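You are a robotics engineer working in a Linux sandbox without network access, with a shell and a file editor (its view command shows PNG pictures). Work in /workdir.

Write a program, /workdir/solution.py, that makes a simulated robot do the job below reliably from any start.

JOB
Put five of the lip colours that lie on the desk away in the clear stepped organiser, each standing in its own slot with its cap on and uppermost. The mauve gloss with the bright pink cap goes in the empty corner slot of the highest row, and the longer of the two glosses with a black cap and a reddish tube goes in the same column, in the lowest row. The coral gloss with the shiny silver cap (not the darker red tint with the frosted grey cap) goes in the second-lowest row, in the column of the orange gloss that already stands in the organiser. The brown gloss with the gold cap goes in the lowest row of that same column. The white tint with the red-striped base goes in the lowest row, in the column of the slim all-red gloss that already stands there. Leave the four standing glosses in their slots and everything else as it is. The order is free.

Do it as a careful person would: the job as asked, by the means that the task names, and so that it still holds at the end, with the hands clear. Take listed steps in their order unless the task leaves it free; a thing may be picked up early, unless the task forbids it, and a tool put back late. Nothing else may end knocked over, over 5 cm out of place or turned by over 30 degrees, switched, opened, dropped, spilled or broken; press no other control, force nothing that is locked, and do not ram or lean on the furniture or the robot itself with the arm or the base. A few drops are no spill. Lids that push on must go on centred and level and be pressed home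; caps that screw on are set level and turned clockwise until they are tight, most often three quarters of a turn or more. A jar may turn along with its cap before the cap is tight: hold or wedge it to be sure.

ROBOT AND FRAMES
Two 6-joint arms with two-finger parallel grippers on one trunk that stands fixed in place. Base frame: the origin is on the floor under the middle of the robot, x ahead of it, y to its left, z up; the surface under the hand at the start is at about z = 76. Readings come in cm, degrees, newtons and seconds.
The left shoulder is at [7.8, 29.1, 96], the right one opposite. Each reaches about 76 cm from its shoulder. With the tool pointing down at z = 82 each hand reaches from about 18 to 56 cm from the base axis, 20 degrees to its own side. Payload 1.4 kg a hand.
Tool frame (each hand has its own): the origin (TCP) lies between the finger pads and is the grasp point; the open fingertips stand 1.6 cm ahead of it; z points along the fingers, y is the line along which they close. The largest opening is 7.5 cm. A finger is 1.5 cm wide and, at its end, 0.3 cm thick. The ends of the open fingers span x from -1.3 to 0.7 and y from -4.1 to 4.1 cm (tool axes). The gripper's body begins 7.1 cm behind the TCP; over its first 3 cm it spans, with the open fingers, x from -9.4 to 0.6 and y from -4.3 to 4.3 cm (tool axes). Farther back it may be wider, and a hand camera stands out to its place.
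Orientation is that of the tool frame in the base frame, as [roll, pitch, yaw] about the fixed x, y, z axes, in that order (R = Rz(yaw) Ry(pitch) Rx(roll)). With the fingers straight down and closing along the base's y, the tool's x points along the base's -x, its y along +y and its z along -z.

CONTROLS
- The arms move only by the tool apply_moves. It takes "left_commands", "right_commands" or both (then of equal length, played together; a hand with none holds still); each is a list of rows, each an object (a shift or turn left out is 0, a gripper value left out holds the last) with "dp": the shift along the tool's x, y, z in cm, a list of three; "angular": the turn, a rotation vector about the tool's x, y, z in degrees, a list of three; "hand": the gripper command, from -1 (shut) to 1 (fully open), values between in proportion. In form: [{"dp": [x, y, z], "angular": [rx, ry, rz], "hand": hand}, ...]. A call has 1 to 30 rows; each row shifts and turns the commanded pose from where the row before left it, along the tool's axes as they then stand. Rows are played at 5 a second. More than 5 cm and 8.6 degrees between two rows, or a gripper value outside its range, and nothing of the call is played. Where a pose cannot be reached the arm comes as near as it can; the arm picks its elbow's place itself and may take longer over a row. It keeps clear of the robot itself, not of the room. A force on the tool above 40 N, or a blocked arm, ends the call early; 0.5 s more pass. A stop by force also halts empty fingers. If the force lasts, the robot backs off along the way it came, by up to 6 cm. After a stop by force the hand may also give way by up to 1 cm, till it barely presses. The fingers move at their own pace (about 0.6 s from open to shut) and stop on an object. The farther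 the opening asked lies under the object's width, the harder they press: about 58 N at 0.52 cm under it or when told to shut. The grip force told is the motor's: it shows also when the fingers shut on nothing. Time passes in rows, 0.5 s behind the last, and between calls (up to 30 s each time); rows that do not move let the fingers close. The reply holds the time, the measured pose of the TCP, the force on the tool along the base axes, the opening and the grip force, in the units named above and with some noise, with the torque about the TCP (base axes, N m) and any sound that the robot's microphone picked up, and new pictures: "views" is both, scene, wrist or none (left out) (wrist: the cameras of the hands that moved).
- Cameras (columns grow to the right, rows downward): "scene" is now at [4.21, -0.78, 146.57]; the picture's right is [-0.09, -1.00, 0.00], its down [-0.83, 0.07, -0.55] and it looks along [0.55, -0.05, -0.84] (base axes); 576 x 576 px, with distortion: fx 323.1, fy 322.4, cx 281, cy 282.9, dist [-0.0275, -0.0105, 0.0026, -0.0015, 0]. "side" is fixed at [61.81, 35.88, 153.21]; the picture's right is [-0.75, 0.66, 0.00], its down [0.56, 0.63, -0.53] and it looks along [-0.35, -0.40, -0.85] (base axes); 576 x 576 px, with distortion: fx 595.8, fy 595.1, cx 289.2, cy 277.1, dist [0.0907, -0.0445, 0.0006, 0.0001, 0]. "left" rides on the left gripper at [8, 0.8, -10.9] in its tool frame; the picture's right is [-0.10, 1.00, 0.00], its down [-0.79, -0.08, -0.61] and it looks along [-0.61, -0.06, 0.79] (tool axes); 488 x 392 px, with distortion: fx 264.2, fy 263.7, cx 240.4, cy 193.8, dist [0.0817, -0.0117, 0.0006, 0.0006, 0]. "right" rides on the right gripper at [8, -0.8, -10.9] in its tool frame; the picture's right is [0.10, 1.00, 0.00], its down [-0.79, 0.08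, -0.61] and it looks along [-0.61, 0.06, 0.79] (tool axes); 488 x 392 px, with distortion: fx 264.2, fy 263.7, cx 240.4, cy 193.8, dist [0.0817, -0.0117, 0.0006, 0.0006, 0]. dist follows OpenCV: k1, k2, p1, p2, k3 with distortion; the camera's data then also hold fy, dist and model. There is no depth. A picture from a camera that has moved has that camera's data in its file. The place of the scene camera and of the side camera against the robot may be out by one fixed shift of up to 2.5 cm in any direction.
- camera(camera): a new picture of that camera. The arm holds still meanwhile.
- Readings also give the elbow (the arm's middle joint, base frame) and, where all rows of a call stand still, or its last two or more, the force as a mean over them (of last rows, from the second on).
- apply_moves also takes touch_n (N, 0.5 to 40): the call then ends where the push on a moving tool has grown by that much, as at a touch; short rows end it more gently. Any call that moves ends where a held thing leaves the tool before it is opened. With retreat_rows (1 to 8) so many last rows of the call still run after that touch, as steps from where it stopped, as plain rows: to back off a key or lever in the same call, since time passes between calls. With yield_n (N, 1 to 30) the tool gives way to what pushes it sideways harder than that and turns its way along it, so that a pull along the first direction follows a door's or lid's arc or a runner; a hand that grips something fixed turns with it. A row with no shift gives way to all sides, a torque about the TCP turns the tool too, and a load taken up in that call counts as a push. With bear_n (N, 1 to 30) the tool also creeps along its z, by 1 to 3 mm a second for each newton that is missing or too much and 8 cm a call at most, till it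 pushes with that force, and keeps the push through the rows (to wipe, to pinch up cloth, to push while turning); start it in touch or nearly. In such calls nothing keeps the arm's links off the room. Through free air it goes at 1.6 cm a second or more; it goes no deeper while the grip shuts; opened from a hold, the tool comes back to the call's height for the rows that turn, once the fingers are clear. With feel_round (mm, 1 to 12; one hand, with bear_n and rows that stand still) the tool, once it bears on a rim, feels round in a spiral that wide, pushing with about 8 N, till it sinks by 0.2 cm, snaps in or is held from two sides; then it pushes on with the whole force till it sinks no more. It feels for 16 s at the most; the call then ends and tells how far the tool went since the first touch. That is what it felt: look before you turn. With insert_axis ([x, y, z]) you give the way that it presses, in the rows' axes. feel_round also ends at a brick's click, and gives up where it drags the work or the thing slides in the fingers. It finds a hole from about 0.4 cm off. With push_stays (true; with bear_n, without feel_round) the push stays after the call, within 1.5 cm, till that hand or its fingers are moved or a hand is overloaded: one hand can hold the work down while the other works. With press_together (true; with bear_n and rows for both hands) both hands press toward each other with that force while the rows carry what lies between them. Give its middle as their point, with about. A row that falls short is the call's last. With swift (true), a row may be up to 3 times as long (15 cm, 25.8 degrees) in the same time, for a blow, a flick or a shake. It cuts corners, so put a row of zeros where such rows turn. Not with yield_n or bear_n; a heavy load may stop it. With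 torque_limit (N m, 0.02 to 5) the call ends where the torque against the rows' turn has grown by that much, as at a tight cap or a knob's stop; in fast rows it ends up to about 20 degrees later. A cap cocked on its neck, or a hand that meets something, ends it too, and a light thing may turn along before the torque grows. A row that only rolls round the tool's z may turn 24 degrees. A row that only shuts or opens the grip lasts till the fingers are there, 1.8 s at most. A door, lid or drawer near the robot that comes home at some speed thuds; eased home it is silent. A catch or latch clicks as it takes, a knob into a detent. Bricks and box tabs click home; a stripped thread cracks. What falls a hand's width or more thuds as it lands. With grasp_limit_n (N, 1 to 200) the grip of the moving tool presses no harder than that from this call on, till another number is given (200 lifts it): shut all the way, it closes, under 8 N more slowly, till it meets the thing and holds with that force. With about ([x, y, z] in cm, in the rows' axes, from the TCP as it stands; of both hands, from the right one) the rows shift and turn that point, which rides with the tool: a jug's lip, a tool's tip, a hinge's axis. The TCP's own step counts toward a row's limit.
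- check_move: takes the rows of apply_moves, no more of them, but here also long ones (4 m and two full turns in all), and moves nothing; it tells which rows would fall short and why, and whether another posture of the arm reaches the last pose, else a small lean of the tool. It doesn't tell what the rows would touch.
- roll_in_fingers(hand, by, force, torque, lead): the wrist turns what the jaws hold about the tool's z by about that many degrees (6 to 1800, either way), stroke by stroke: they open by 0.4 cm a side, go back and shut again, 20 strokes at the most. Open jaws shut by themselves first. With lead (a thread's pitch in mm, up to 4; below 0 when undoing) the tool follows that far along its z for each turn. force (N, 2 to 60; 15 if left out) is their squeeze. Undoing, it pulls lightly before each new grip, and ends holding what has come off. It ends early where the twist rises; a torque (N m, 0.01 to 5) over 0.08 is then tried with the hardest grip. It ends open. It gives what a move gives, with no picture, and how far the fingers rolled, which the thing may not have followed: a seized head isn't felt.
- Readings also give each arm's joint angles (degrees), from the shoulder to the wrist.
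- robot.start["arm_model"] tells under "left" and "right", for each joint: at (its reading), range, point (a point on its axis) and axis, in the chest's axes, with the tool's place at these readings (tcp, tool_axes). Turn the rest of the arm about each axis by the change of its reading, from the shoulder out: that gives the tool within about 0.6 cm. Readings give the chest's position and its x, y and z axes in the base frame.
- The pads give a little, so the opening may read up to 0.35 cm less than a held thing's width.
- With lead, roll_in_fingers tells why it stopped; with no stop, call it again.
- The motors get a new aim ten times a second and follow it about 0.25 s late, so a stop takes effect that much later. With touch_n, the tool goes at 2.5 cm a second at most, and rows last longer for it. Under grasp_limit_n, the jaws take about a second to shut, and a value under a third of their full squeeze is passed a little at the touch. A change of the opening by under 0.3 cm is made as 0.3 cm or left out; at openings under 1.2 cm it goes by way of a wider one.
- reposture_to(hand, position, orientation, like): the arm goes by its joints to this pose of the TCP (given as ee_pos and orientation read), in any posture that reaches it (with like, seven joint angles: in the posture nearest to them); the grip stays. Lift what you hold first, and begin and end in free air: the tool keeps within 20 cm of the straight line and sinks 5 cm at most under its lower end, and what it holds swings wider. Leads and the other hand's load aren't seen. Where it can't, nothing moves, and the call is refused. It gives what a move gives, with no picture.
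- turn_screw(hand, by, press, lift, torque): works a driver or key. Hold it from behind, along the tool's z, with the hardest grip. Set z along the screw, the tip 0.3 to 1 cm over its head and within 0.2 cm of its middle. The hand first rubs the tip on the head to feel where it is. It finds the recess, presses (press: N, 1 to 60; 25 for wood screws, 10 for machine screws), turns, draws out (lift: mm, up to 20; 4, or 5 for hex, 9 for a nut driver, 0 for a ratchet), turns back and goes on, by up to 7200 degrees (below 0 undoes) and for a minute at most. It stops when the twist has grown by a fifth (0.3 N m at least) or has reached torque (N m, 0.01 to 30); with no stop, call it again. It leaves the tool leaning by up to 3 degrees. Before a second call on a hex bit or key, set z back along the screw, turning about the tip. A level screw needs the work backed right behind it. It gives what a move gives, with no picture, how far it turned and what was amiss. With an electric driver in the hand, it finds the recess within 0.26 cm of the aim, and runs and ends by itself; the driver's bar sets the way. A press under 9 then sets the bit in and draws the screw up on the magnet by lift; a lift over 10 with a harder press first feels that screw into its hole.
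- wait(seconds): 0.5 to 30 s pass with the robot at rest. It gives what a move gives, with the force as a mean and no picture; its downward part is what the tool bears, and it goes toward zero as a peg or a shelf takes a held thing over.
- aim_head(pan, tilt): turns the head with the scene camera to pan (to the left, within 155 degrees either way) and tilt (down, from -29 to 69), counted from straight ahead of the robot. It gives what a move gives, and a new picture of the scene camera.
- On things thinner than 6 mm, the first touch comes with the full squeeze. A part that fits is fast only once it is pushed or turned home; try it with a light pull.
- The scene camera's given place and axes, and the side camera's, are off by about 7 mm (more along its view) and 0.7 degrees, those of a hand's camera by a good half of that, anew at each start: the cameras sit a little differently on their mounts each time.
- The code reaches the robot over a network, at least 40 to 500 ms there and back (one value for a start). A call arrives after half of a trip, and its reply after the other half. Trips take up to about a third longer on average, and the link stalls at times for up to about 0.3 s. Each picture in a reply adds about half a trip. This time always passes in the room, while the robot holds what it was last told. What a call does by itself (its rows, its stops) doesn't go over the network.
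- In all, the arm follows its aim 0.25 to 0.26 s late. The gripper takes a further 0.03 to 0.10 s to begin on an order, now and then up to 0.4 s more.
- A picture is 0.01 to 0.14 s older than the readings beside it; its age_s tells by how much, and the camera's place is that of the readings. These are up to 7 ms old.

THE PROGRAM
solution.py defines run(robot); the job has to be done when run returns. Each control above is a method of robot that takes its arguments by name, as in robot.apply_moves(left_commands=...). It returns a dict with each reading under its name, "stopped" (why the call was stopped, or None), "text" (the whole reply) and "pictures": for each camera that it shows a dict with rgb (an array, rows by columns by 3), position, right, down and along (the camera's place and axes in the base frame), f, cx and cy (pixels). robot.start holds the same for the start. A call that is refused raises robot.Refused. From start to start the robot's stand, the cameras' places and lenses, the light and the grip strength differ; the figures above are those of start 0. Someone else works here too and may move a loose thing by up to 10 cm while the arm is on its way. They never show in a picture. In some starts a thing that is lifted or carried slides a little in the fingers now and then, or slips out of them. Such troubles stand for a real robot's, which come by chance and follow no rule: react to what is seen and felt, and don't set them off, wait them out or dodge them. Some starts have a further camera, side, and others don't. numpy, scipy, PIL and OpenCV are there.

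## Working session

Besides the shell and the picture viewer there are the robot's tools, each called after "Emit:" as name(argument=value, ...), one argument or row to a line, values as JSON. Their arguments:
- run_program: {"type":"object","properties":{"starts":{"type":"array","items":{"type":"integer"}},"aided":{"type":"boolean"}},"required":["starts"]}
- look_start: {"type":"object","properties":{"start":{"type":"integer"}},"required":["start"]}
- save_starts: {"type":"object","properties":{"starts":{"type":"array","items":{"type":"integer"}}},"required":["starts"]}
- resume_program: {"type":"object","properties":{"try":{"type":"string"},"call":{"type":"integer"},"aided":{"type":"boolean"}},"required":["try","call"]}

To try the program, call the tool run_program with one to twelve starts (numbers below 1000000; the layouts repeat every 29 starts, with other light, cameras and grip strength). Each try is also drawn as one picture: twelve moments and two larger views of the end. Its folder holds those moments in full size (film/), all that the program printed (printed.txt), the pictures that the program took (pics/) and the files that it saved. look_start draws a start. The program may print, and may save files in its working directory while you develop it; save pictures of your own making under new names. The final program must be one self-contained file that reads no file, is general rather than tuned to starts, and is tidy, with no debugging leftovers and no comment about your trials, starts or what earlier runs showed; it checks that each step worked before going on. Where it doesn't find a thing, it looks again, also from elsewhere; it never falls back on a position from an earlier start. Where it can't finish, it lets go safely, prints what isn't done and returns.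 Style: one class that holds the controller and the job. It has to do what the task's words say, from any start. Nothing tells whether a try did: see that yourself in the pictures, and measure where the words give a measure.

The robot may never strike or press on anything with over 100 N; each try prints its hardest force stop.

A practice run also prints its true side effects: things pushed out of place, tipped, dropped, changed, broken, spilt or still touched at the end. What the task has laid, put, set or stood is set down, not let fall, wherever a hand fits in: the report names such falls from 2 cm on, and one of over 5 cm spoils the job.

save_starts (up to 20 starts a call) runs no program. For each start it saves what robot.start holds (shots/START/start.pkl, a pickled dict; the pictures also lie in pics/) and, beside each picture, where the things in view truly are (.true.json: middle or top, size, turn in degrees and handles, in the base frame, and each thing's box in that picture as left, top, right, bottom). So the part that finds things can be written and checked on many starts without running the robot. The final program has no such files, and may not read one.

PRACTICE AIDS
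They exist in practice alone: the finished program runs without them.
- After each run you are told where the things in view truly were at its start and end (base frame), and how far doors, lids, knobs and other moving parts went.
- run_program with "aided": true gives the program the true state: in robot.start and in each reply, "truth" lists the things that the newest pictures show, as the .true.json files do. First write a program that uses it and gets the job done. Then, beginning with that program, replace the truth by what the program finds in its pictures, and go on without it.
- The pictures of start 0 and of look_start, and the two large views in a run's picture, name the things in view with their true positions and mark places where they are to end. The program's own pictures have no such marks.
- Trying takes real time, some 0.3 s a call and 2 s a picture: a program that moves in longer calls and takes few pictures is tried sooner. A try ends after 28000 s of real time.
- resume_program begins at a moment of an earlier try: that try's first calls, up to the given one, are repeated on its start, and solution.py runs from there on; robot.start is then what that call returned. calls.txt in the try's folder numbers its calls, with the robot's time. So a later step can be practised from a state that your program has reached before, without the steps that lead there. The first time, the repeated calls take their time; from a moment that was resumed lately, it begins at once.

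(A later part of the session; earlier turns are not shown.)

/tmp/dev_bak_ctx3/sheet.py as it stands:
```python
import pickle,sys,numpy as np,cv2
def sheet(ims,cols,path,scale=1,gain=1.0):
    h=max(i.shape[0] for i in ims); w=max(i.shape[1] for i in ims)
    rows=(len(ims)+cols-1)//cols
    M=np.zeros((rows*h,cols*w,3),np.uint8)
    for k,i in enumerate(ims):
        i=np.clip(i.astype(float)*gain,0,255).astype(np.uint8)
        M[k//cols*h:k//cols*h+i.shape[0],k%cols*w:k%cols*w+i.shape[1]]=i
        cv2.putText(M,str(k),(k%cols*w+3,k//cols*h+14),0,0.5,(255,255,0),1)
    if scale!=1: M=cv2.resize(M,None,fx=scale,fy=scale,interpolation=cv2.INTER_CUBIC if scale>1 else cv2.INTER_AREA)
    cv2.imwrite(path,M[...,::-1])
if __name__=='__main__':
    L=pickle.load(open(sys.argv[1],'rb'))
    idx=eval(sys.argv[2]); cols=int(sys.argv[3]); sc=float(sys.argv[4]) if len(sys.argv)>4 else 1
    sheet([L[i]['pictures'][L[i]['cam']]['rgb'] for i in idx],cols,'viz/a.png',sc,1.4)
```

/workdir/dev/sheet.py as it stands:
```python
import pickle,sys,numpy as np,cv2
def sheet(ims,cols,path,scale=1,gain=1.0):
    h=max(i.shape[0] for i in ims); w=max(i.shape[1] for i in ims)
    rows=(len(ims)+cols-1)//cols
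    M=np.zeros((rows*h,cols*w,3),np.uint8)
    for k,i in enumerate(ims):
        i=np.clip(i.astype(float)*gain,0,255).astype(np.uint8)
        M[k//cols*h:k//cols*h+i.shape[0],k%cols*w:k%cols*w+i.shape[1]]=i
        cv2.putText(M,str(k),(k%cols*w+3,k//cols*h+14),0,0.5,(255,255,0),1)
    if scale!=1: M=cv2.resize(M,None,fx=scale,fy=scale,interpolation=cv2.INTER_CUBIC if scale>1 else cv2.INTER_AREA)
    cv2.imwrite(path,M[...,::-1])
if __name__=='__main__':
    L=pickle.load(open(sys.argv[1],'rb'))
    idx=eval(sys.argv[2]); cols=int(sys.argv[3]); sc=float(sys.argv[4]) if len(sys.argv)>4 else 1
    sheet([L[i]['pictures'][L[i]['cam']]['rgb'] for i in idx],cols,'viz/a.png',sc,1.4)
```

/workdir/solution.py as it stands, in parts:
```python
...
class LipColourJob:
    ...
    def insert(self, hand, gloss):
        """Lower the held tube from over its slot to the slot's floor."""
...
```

View /workdir/viz/end_a.png

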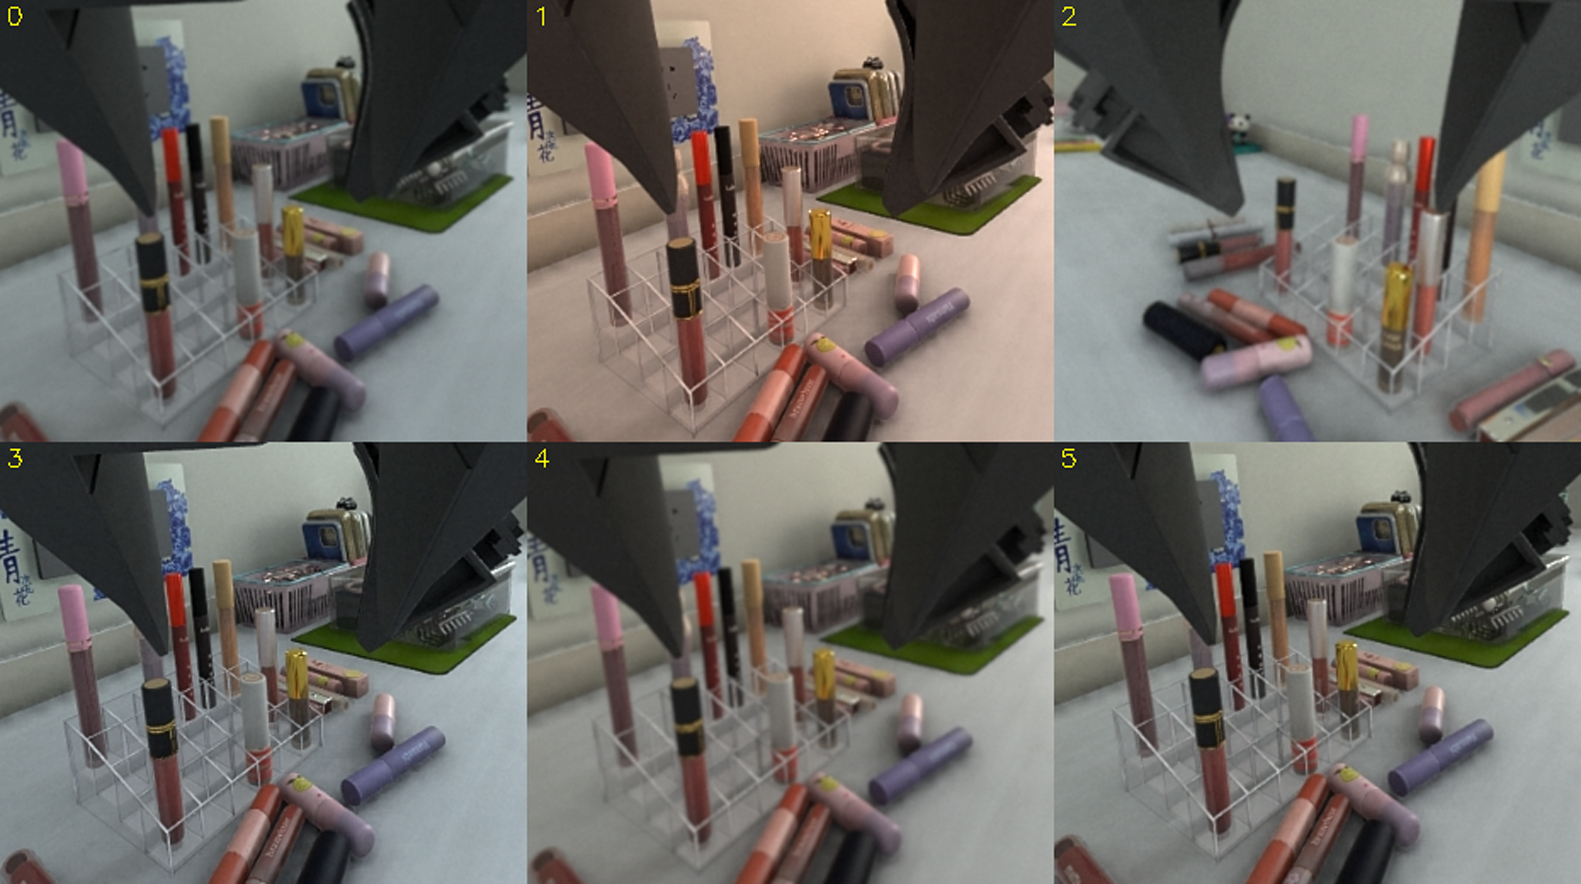

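View /workdir/viz/end_b.png

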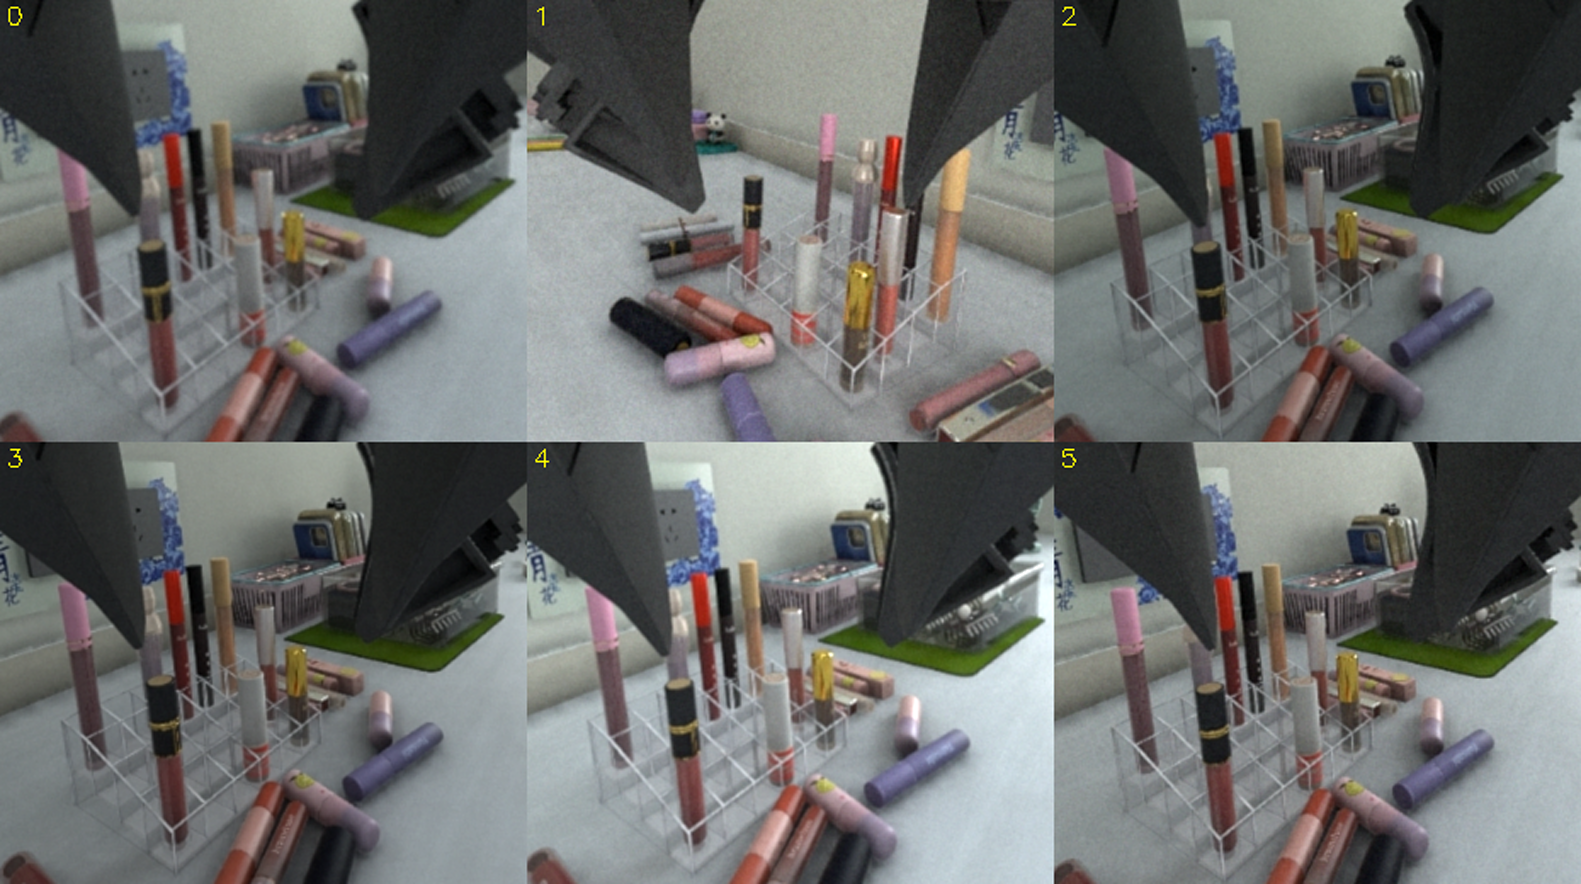

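```bash
cd /workdir; head -5 runs/029_start305/calls.txt | cut -c1-200; python - <<'E'
import re
for s in (305,311):
    L=open(f'runs/029_start{s}/calls.txt').read().splitlines()
    run=[]
    for i,l in enumerate(L):
        if 'camera' in l: run.append(i)
        else:
            if len(run)>=4: print(s,[L[k][:70] for k in run])
            run=[]
    for i,l in enumerate(L):
        if 'left the tool' in l or 'thud' in l: print(s,l[:300])
E
```

```text
1 2.8 s apply_moves
2 3.9 s wait
3 4.0 s camera
4 6.6 s apply_moves
5 7.7 s wait
```

```bash
cd /workdir; python - <<'E'
import glob,os,sys,cv2
sys.path.insert(0,'dev')
from sheet import sheet
L=open('runs/029_start305/calls.txt').read().splitlines()
seq=''.join({'apply_moves':'m','wait':'w','camera':'C','check_move':'k','reposture_to':'R','aim_head':'H'}.get(l.split()[3],'?') for l in L)
for i in range(0,len(seq),100): print(i+1,seq[i:i+100])
fs=sorted(glob.glob('runs/029_start305/pics/*.png'))
print(len(fs),' '.join(os.path.basename(f)[:-4] for f in fs))
E
grep -n "not to be seen between" -B32 -A6 solution.py
```

```text
1 mwCmwCHmwCmwCmwCmwCmwCmwCmwCmwCCkkkkkkkkkmwCmwCmmmmmmmmmmmmmmmwwCmwCmwCmmmmmmmwCwCmwCwCmmmmmwCwCmmmm
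101 mmwCwCmmmmmmmwCmmmmCkkkkkkkkkmwCmwCmmmmmmmmmmmmmmmwCmwCmwCmmmmmmmwCwCmwCwwCmmmmwCwCmmmmmmmmwCwCmmmmm
201 wCmmmmCkkkkkkkkkmwCmwCmmmmmmmmmmmmmmmwCmwCmwCmmmmmmmwCwCmwCwCmmmmwCwCmmmmmmmwCwCmmmmmwCmmmmCkkkkkkkk
301 kmwCmwCmmmmmmmmmmmmmmmwCmwCmwCmmmmmmmmwCwCmwCwCmmmmwCwCmmmmmmmwCwCmmmmwCmmmmCkkkkkkkkkmwCmwCmmmmmmmm
401 mmmmmmmmwCmwCmwCmmmmmmmwCwCwCwCmmmmmmmmmmmmwCmCmwCmwCmwCmmmmmmmmwCwCmwCwCmmmmwCwCmmmmmmmwCwCmmmmmwCm
501 m
99 000_left 000_right 000_scene 000_side 003_left 007_right 008_scene 012_left 016_left 019_left 023_left 027_right 031_right 034_right 038_right 039_scene 052_left 055_left 078_right 082_left 085_left 097_right 099_left 103_right 105_left 113_right 115_left 124_right 127_left 137_right 143_scene 155_left 158_left 178_right 182_left 185_left 195_right 197_left 201_right 204_left 210_right 212_left 223_right 225_left 233_right 239_scene 251_right 254_right 273_left 276_right 279_right 289_left 291_right 295_left 297_right 303_left 305_right 315_left 317_right 324_left 330_scene 342_right 345_right 363_left 366_right 370_right 380_left 382_right 386_left 388_right 394_left 396_right 405_left 407_right 414_left 419_scene 431_right 434_right 453_left 456_right 459_right 469_left 471_right 473_left 475_right 490_left 492_scene 495_left 498_right 501_right 511_left 514_right 517_left 519_right 525_left 527_right 536_left 538_right 546_left
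1113-        high, low = self.hover_pose(hand, gloss, held), self.standing_pose(hand, gloss, held, 0.0)
1114-        return self.room(hand, high, low) > spare and (low @ self.mounts[hand])[2, 3] > self.state[DESK] + 4.5
1115-
1116-    def bottom_miss(self, hand, gloss):
1117-        """From the middle of the slot's floor to the held tube's bottom."""
1118-        return carry(self.tool_pose(hand), self.held[0]) - self.slot_floor(gloss)
1119-
1120-    def watch(self, hand, gloss):
1121-        """Bring this hand's camera to where it sees the slot, clear of the other hand, and keep its picture."""
1122-        self.travel(hand, self.viewpoint(hand, self.slot_floor(gloss) + 3.0 * UP, 48, 30, 33))
1123-        self.backdrop = self.from_rack(hand, self.see_organiser(hand))
1124-
1125-    def shows_in_slot(self, view, gloss):
1126-        return standing_evidence([toned(view)], gloss, [self.slots[gloss]])[0] > 0.32
1127-
1128-    def sight_held(self, hand, gloss):
1129-        """Measure where the held tube is in the tool's frame, with its own hand's camera and the watching one."""
1130-        bottom, axis = self.held[0], axis_of(self.held)
1131-        pivot, across = (PAD - bottom) @ axis, unit(np.cross([0, 1, 0], axis))
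1132-        expected = make_pose(np.c_[across, np.cross(axis, across), axis], bottom + pivot * axis)
1133-        for _ in range(2):
1134-            side, own = self.see_organiser(OTHER[hand]), self.picture(hand)
1135-            if not self.holds(hand, gloss):
1136-                raise Setback(f"the {gloss.name} has slipped out of the fingers")
1137-            self.register(hand, own)
1138-            tool = np.linalg.inv(self.rack_pose()) @ self.tool_pose(hand)
1139-            views = [toned(self.from_rack(hand, own)),
1140-                     isolated(self.from_rack(OTHER[hand], side), self.backdrop, carry(tool, bottom))]
1141-            tube, evidence = find_upright(views, gloss, tool @ expected, pivot, SLIP_SPREAD, self.random)
1142-            if evidence.min() > 0.18:
1143-                self.held = carry(np.linalg.inv(tool), tube)
1144-                return
1145:        raise Setback(f"the {gloss.name} is not to be seen between the fingers")
1146-
1147-    def sighted_hover(self, hand, gloss):
1148-        """Tool pose over the slot for the tube as it is now seen to sit in the fingers."""
1149-        self.sight_held(hand, gloss)
1150-        if not self.can_insert(hand, gloss, self.held, 0):
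1151-            raise Setback(f"the {gloss.name} has slid too far in the fingers")
```

```bash
cd /workdir; python - <<'E'
import glob,os,sys,cv2
sys.path.insert(0,'dev')
from sheet import sheet
n=['459_right','469_left','471_right','473_left','475_right','490_left','511_left','514_right']
sheet([cv2.imread(f'runs/029_start305/pics/{k}.png')[::-1,::-1,::-1].copy() for k in n],4,'viz/a.png',1,1.3)
E
python - <<'E'
L=open('/workdir/runs/029_start311/calls.txt').read().splitlines()
seq=''.join({'apply_moves':'m','wait':'w','camera':'C','check_move':'k','reposture_to':'R','aim_head':'H'}.get(l.split()[3],'?') for l in L)
for i in range(0,len(seq),100): print(i+1,seq[i:i+100])
import glob,os
fs=sorted(glob.glob('/workdir/runs/029_start311/pics/*.png'))
print(len(fs),' '.join(os.path.basename(f)[:-4] for f in fs))
E
```

```text
1 mwCmwCHmwwCmwCmwCmwCmwwCmwCmwCmwCCkkkkkkkkkmwCmwCmmmmmmmmmmmmmmmmwCmwCmwCmmmmmmmmwCwwCmwCwCmmmmmmmwC
101 wCmmmmmmmwCwCmmmmmmmmwCmmmmCkkkkkkkkkmwCmwCmmmmmmmmmmmmmmmmwCmwCmwCmmmmmmmmmmmwCmCmwCmwCmwCmmmmmmmwC
201 wCmwCwCmmmmmmmwCwCmmmmmmmwCwCmmmmmwCmmmmCkkkkkkkkkmwCmwCmmmmmmmmmmmmmmmwCmwCmwCmmmmmmmwCwCmwCwCmmmmw
301 CwCmmmmmmmwCwCmmmmmwCmmmmCkkkkkkkkkmwCmwCmmmmmmmmmmmmmmmwCmwCmwCmmmmmmmmwCwCmwCwCmwCwCmmmmmwCwCmmmmm
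401 mmwCwCmmmmmwCmmmmCkkkkkkkkkmwCmwCmmmmmmmmmmmmmmmwCmwCmwCmmmmmmmmwCwCmwCwCmmmmwCwCmmmmmmwCwCmmmmwCmm
97 000_left 000_right 000_scene 000_side 003_left 007_right 008_scene 013_left 017_left 021_left 025_left 030_right 034_right 038_right 042_right 043_scene 056_left 059_left 083_right 086_left 090_left 103_right 106_left 110_right 112_left 122_right 125_left 135_right 137_left 149_right 155_scene 167_left 171_left 191_right 195_left 198_left 212_right 215_scene 218_right 221_left 224_left 235_right 237_left 240_right 242_left 252_right 254_left 263_right 266_left 273_right 279_scene 291_right 294_right 313_left 316_right 319_right 329_left 331_right 334_left 336_right 342_left 345_right 354_left 356_right 363_left 369_scene 381_right 384_right 402_left 405_right 408_right 419_left 421_right 424_left 426_right 430_left 432_right 439_left 441_right 450_left 452_right 460_left 465_scene 477_right 480_right 498_left 501_right 504_right 515_left 517_right 520_left 522_right 528_left 530_right 538_left 540_right 547_left
```

View /workdir/viz/a.png

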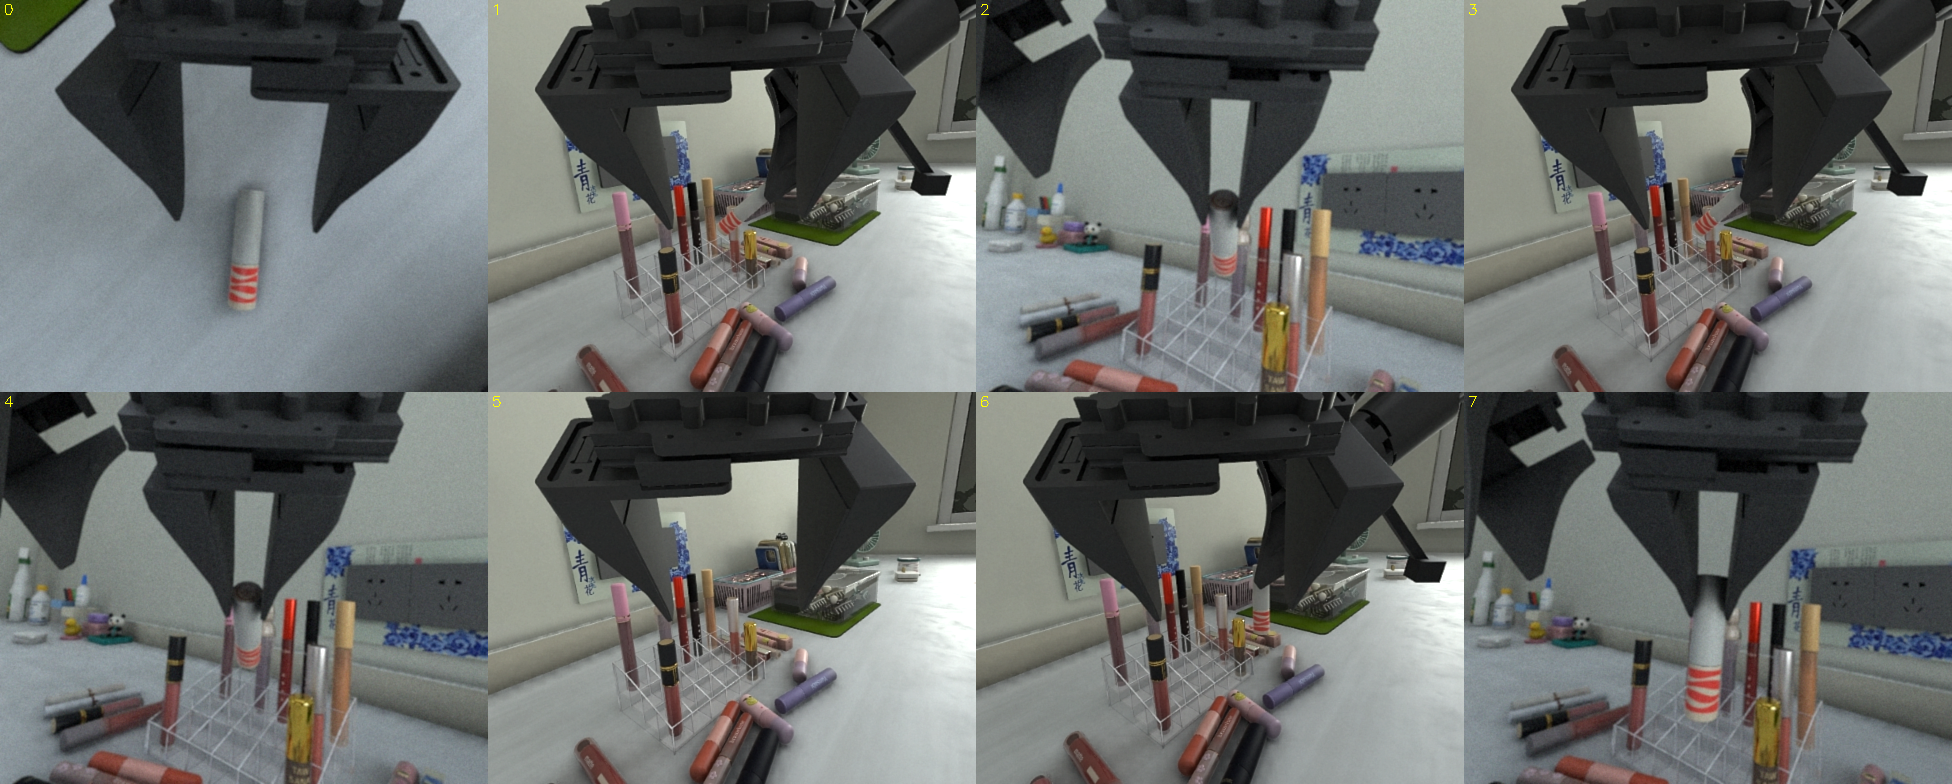

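```bash
cd /workdir; python - <<'E'
import glob,os,sys,cv2
sys.path.insert(0,'dev')
from sheet import sheet
n=['195_left','198_left','212_right','215_scene','218_right','221_left','224_left','237_left']
ims=[]
for k in n:
    im=cv2.imread(f'runs/029_start311/pics/{k}.png')
    ims.append(cv2.resize(im[...,::-1],(392,392)) if 'scene' in k else im[::-1,::-1,::-1].copy())
sheet(ims,4,'viz/a.png',1,1.3)
E
sed -n 196,216p runs/029_start311/calls.txt; python -c "import ast;ast.parse(open('solution.py').read());print('ok')"; grep -nE "open\(|pickle|truth|imwrite|import " solution.py
```

```text
196 330.9 s apply_moves
197 333.1 s apply_moves
198 338.0 s apply_moves
199 339.3 s wait
200 339.6 s camera
201 341.5 s wait
202 341.7 s camera
203 345.9 s apply_moves
204 347.1 s wait
205 347.5 s camera
206 349.4 s wait
207 349.7 s camera
208 352.4 s apply_moves
209 353.6 s apply_moves
210 354.8 s apply_moves
211 356.0 s apply_moves
212 357.2 s apply_moves
213 358.4 s apply_moves
214 359.6 s apply_moves
215 361.0 s wait
216 361.3 s camera
ok
6:import itertools
7:from collections import namedtuple
9:import cv2
10:import numpy as np
11:from numpy.lib.stride_tricks import sliding_window_view
12:from scipy.optimize import least_squares
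13:from scipy.spatial.transform import Rotation
```

View /workdir/viz/a.png

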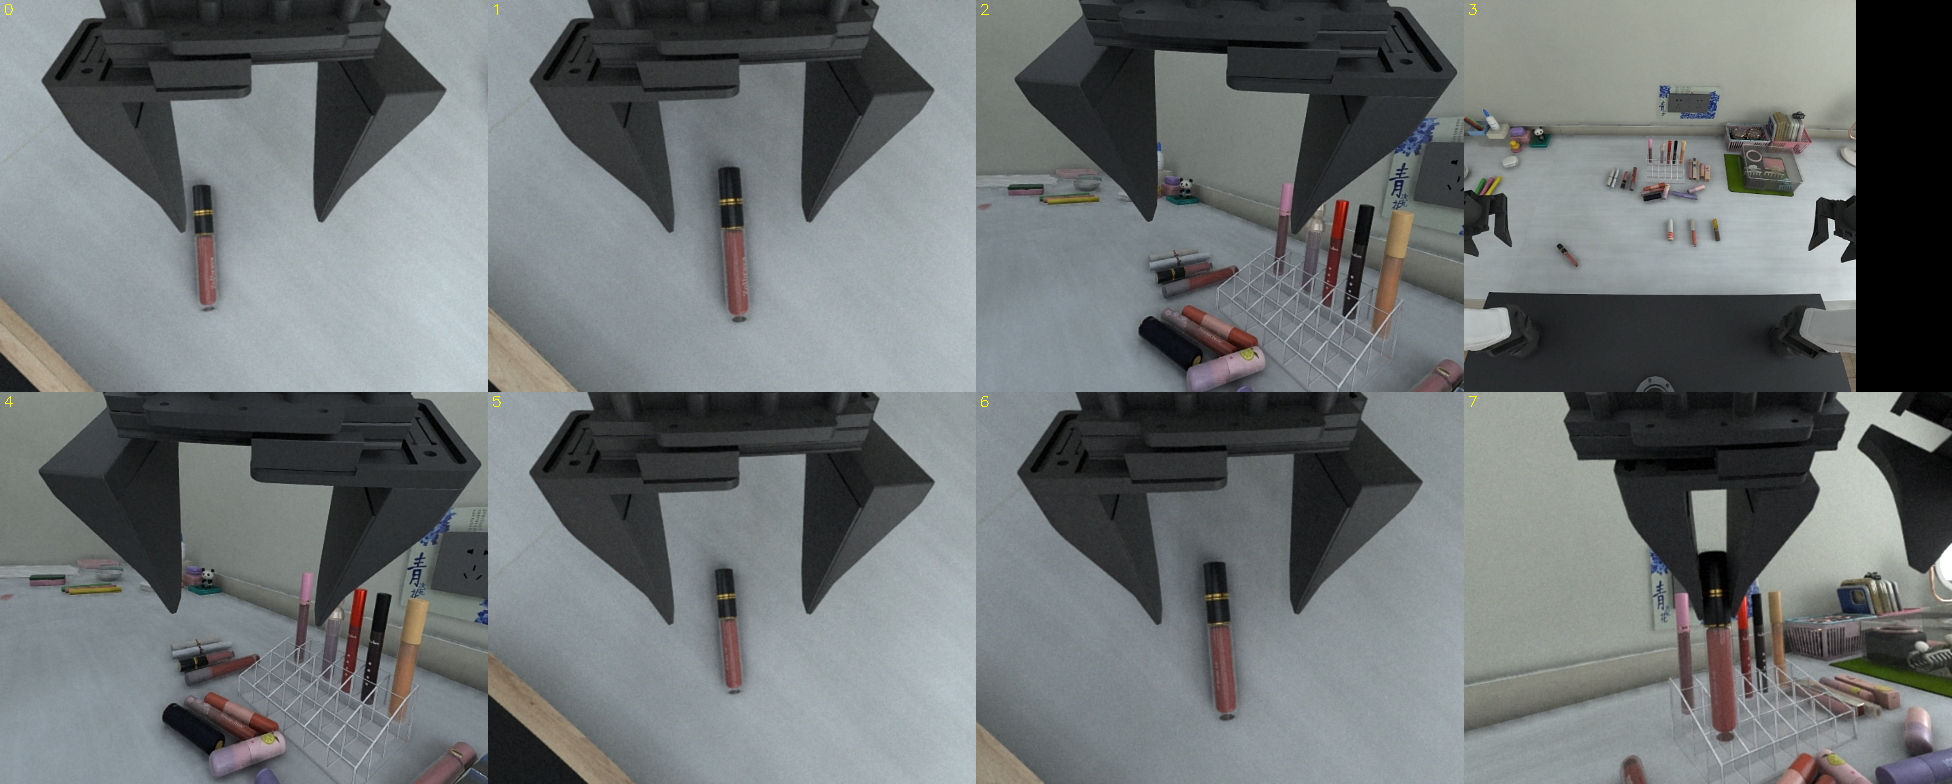

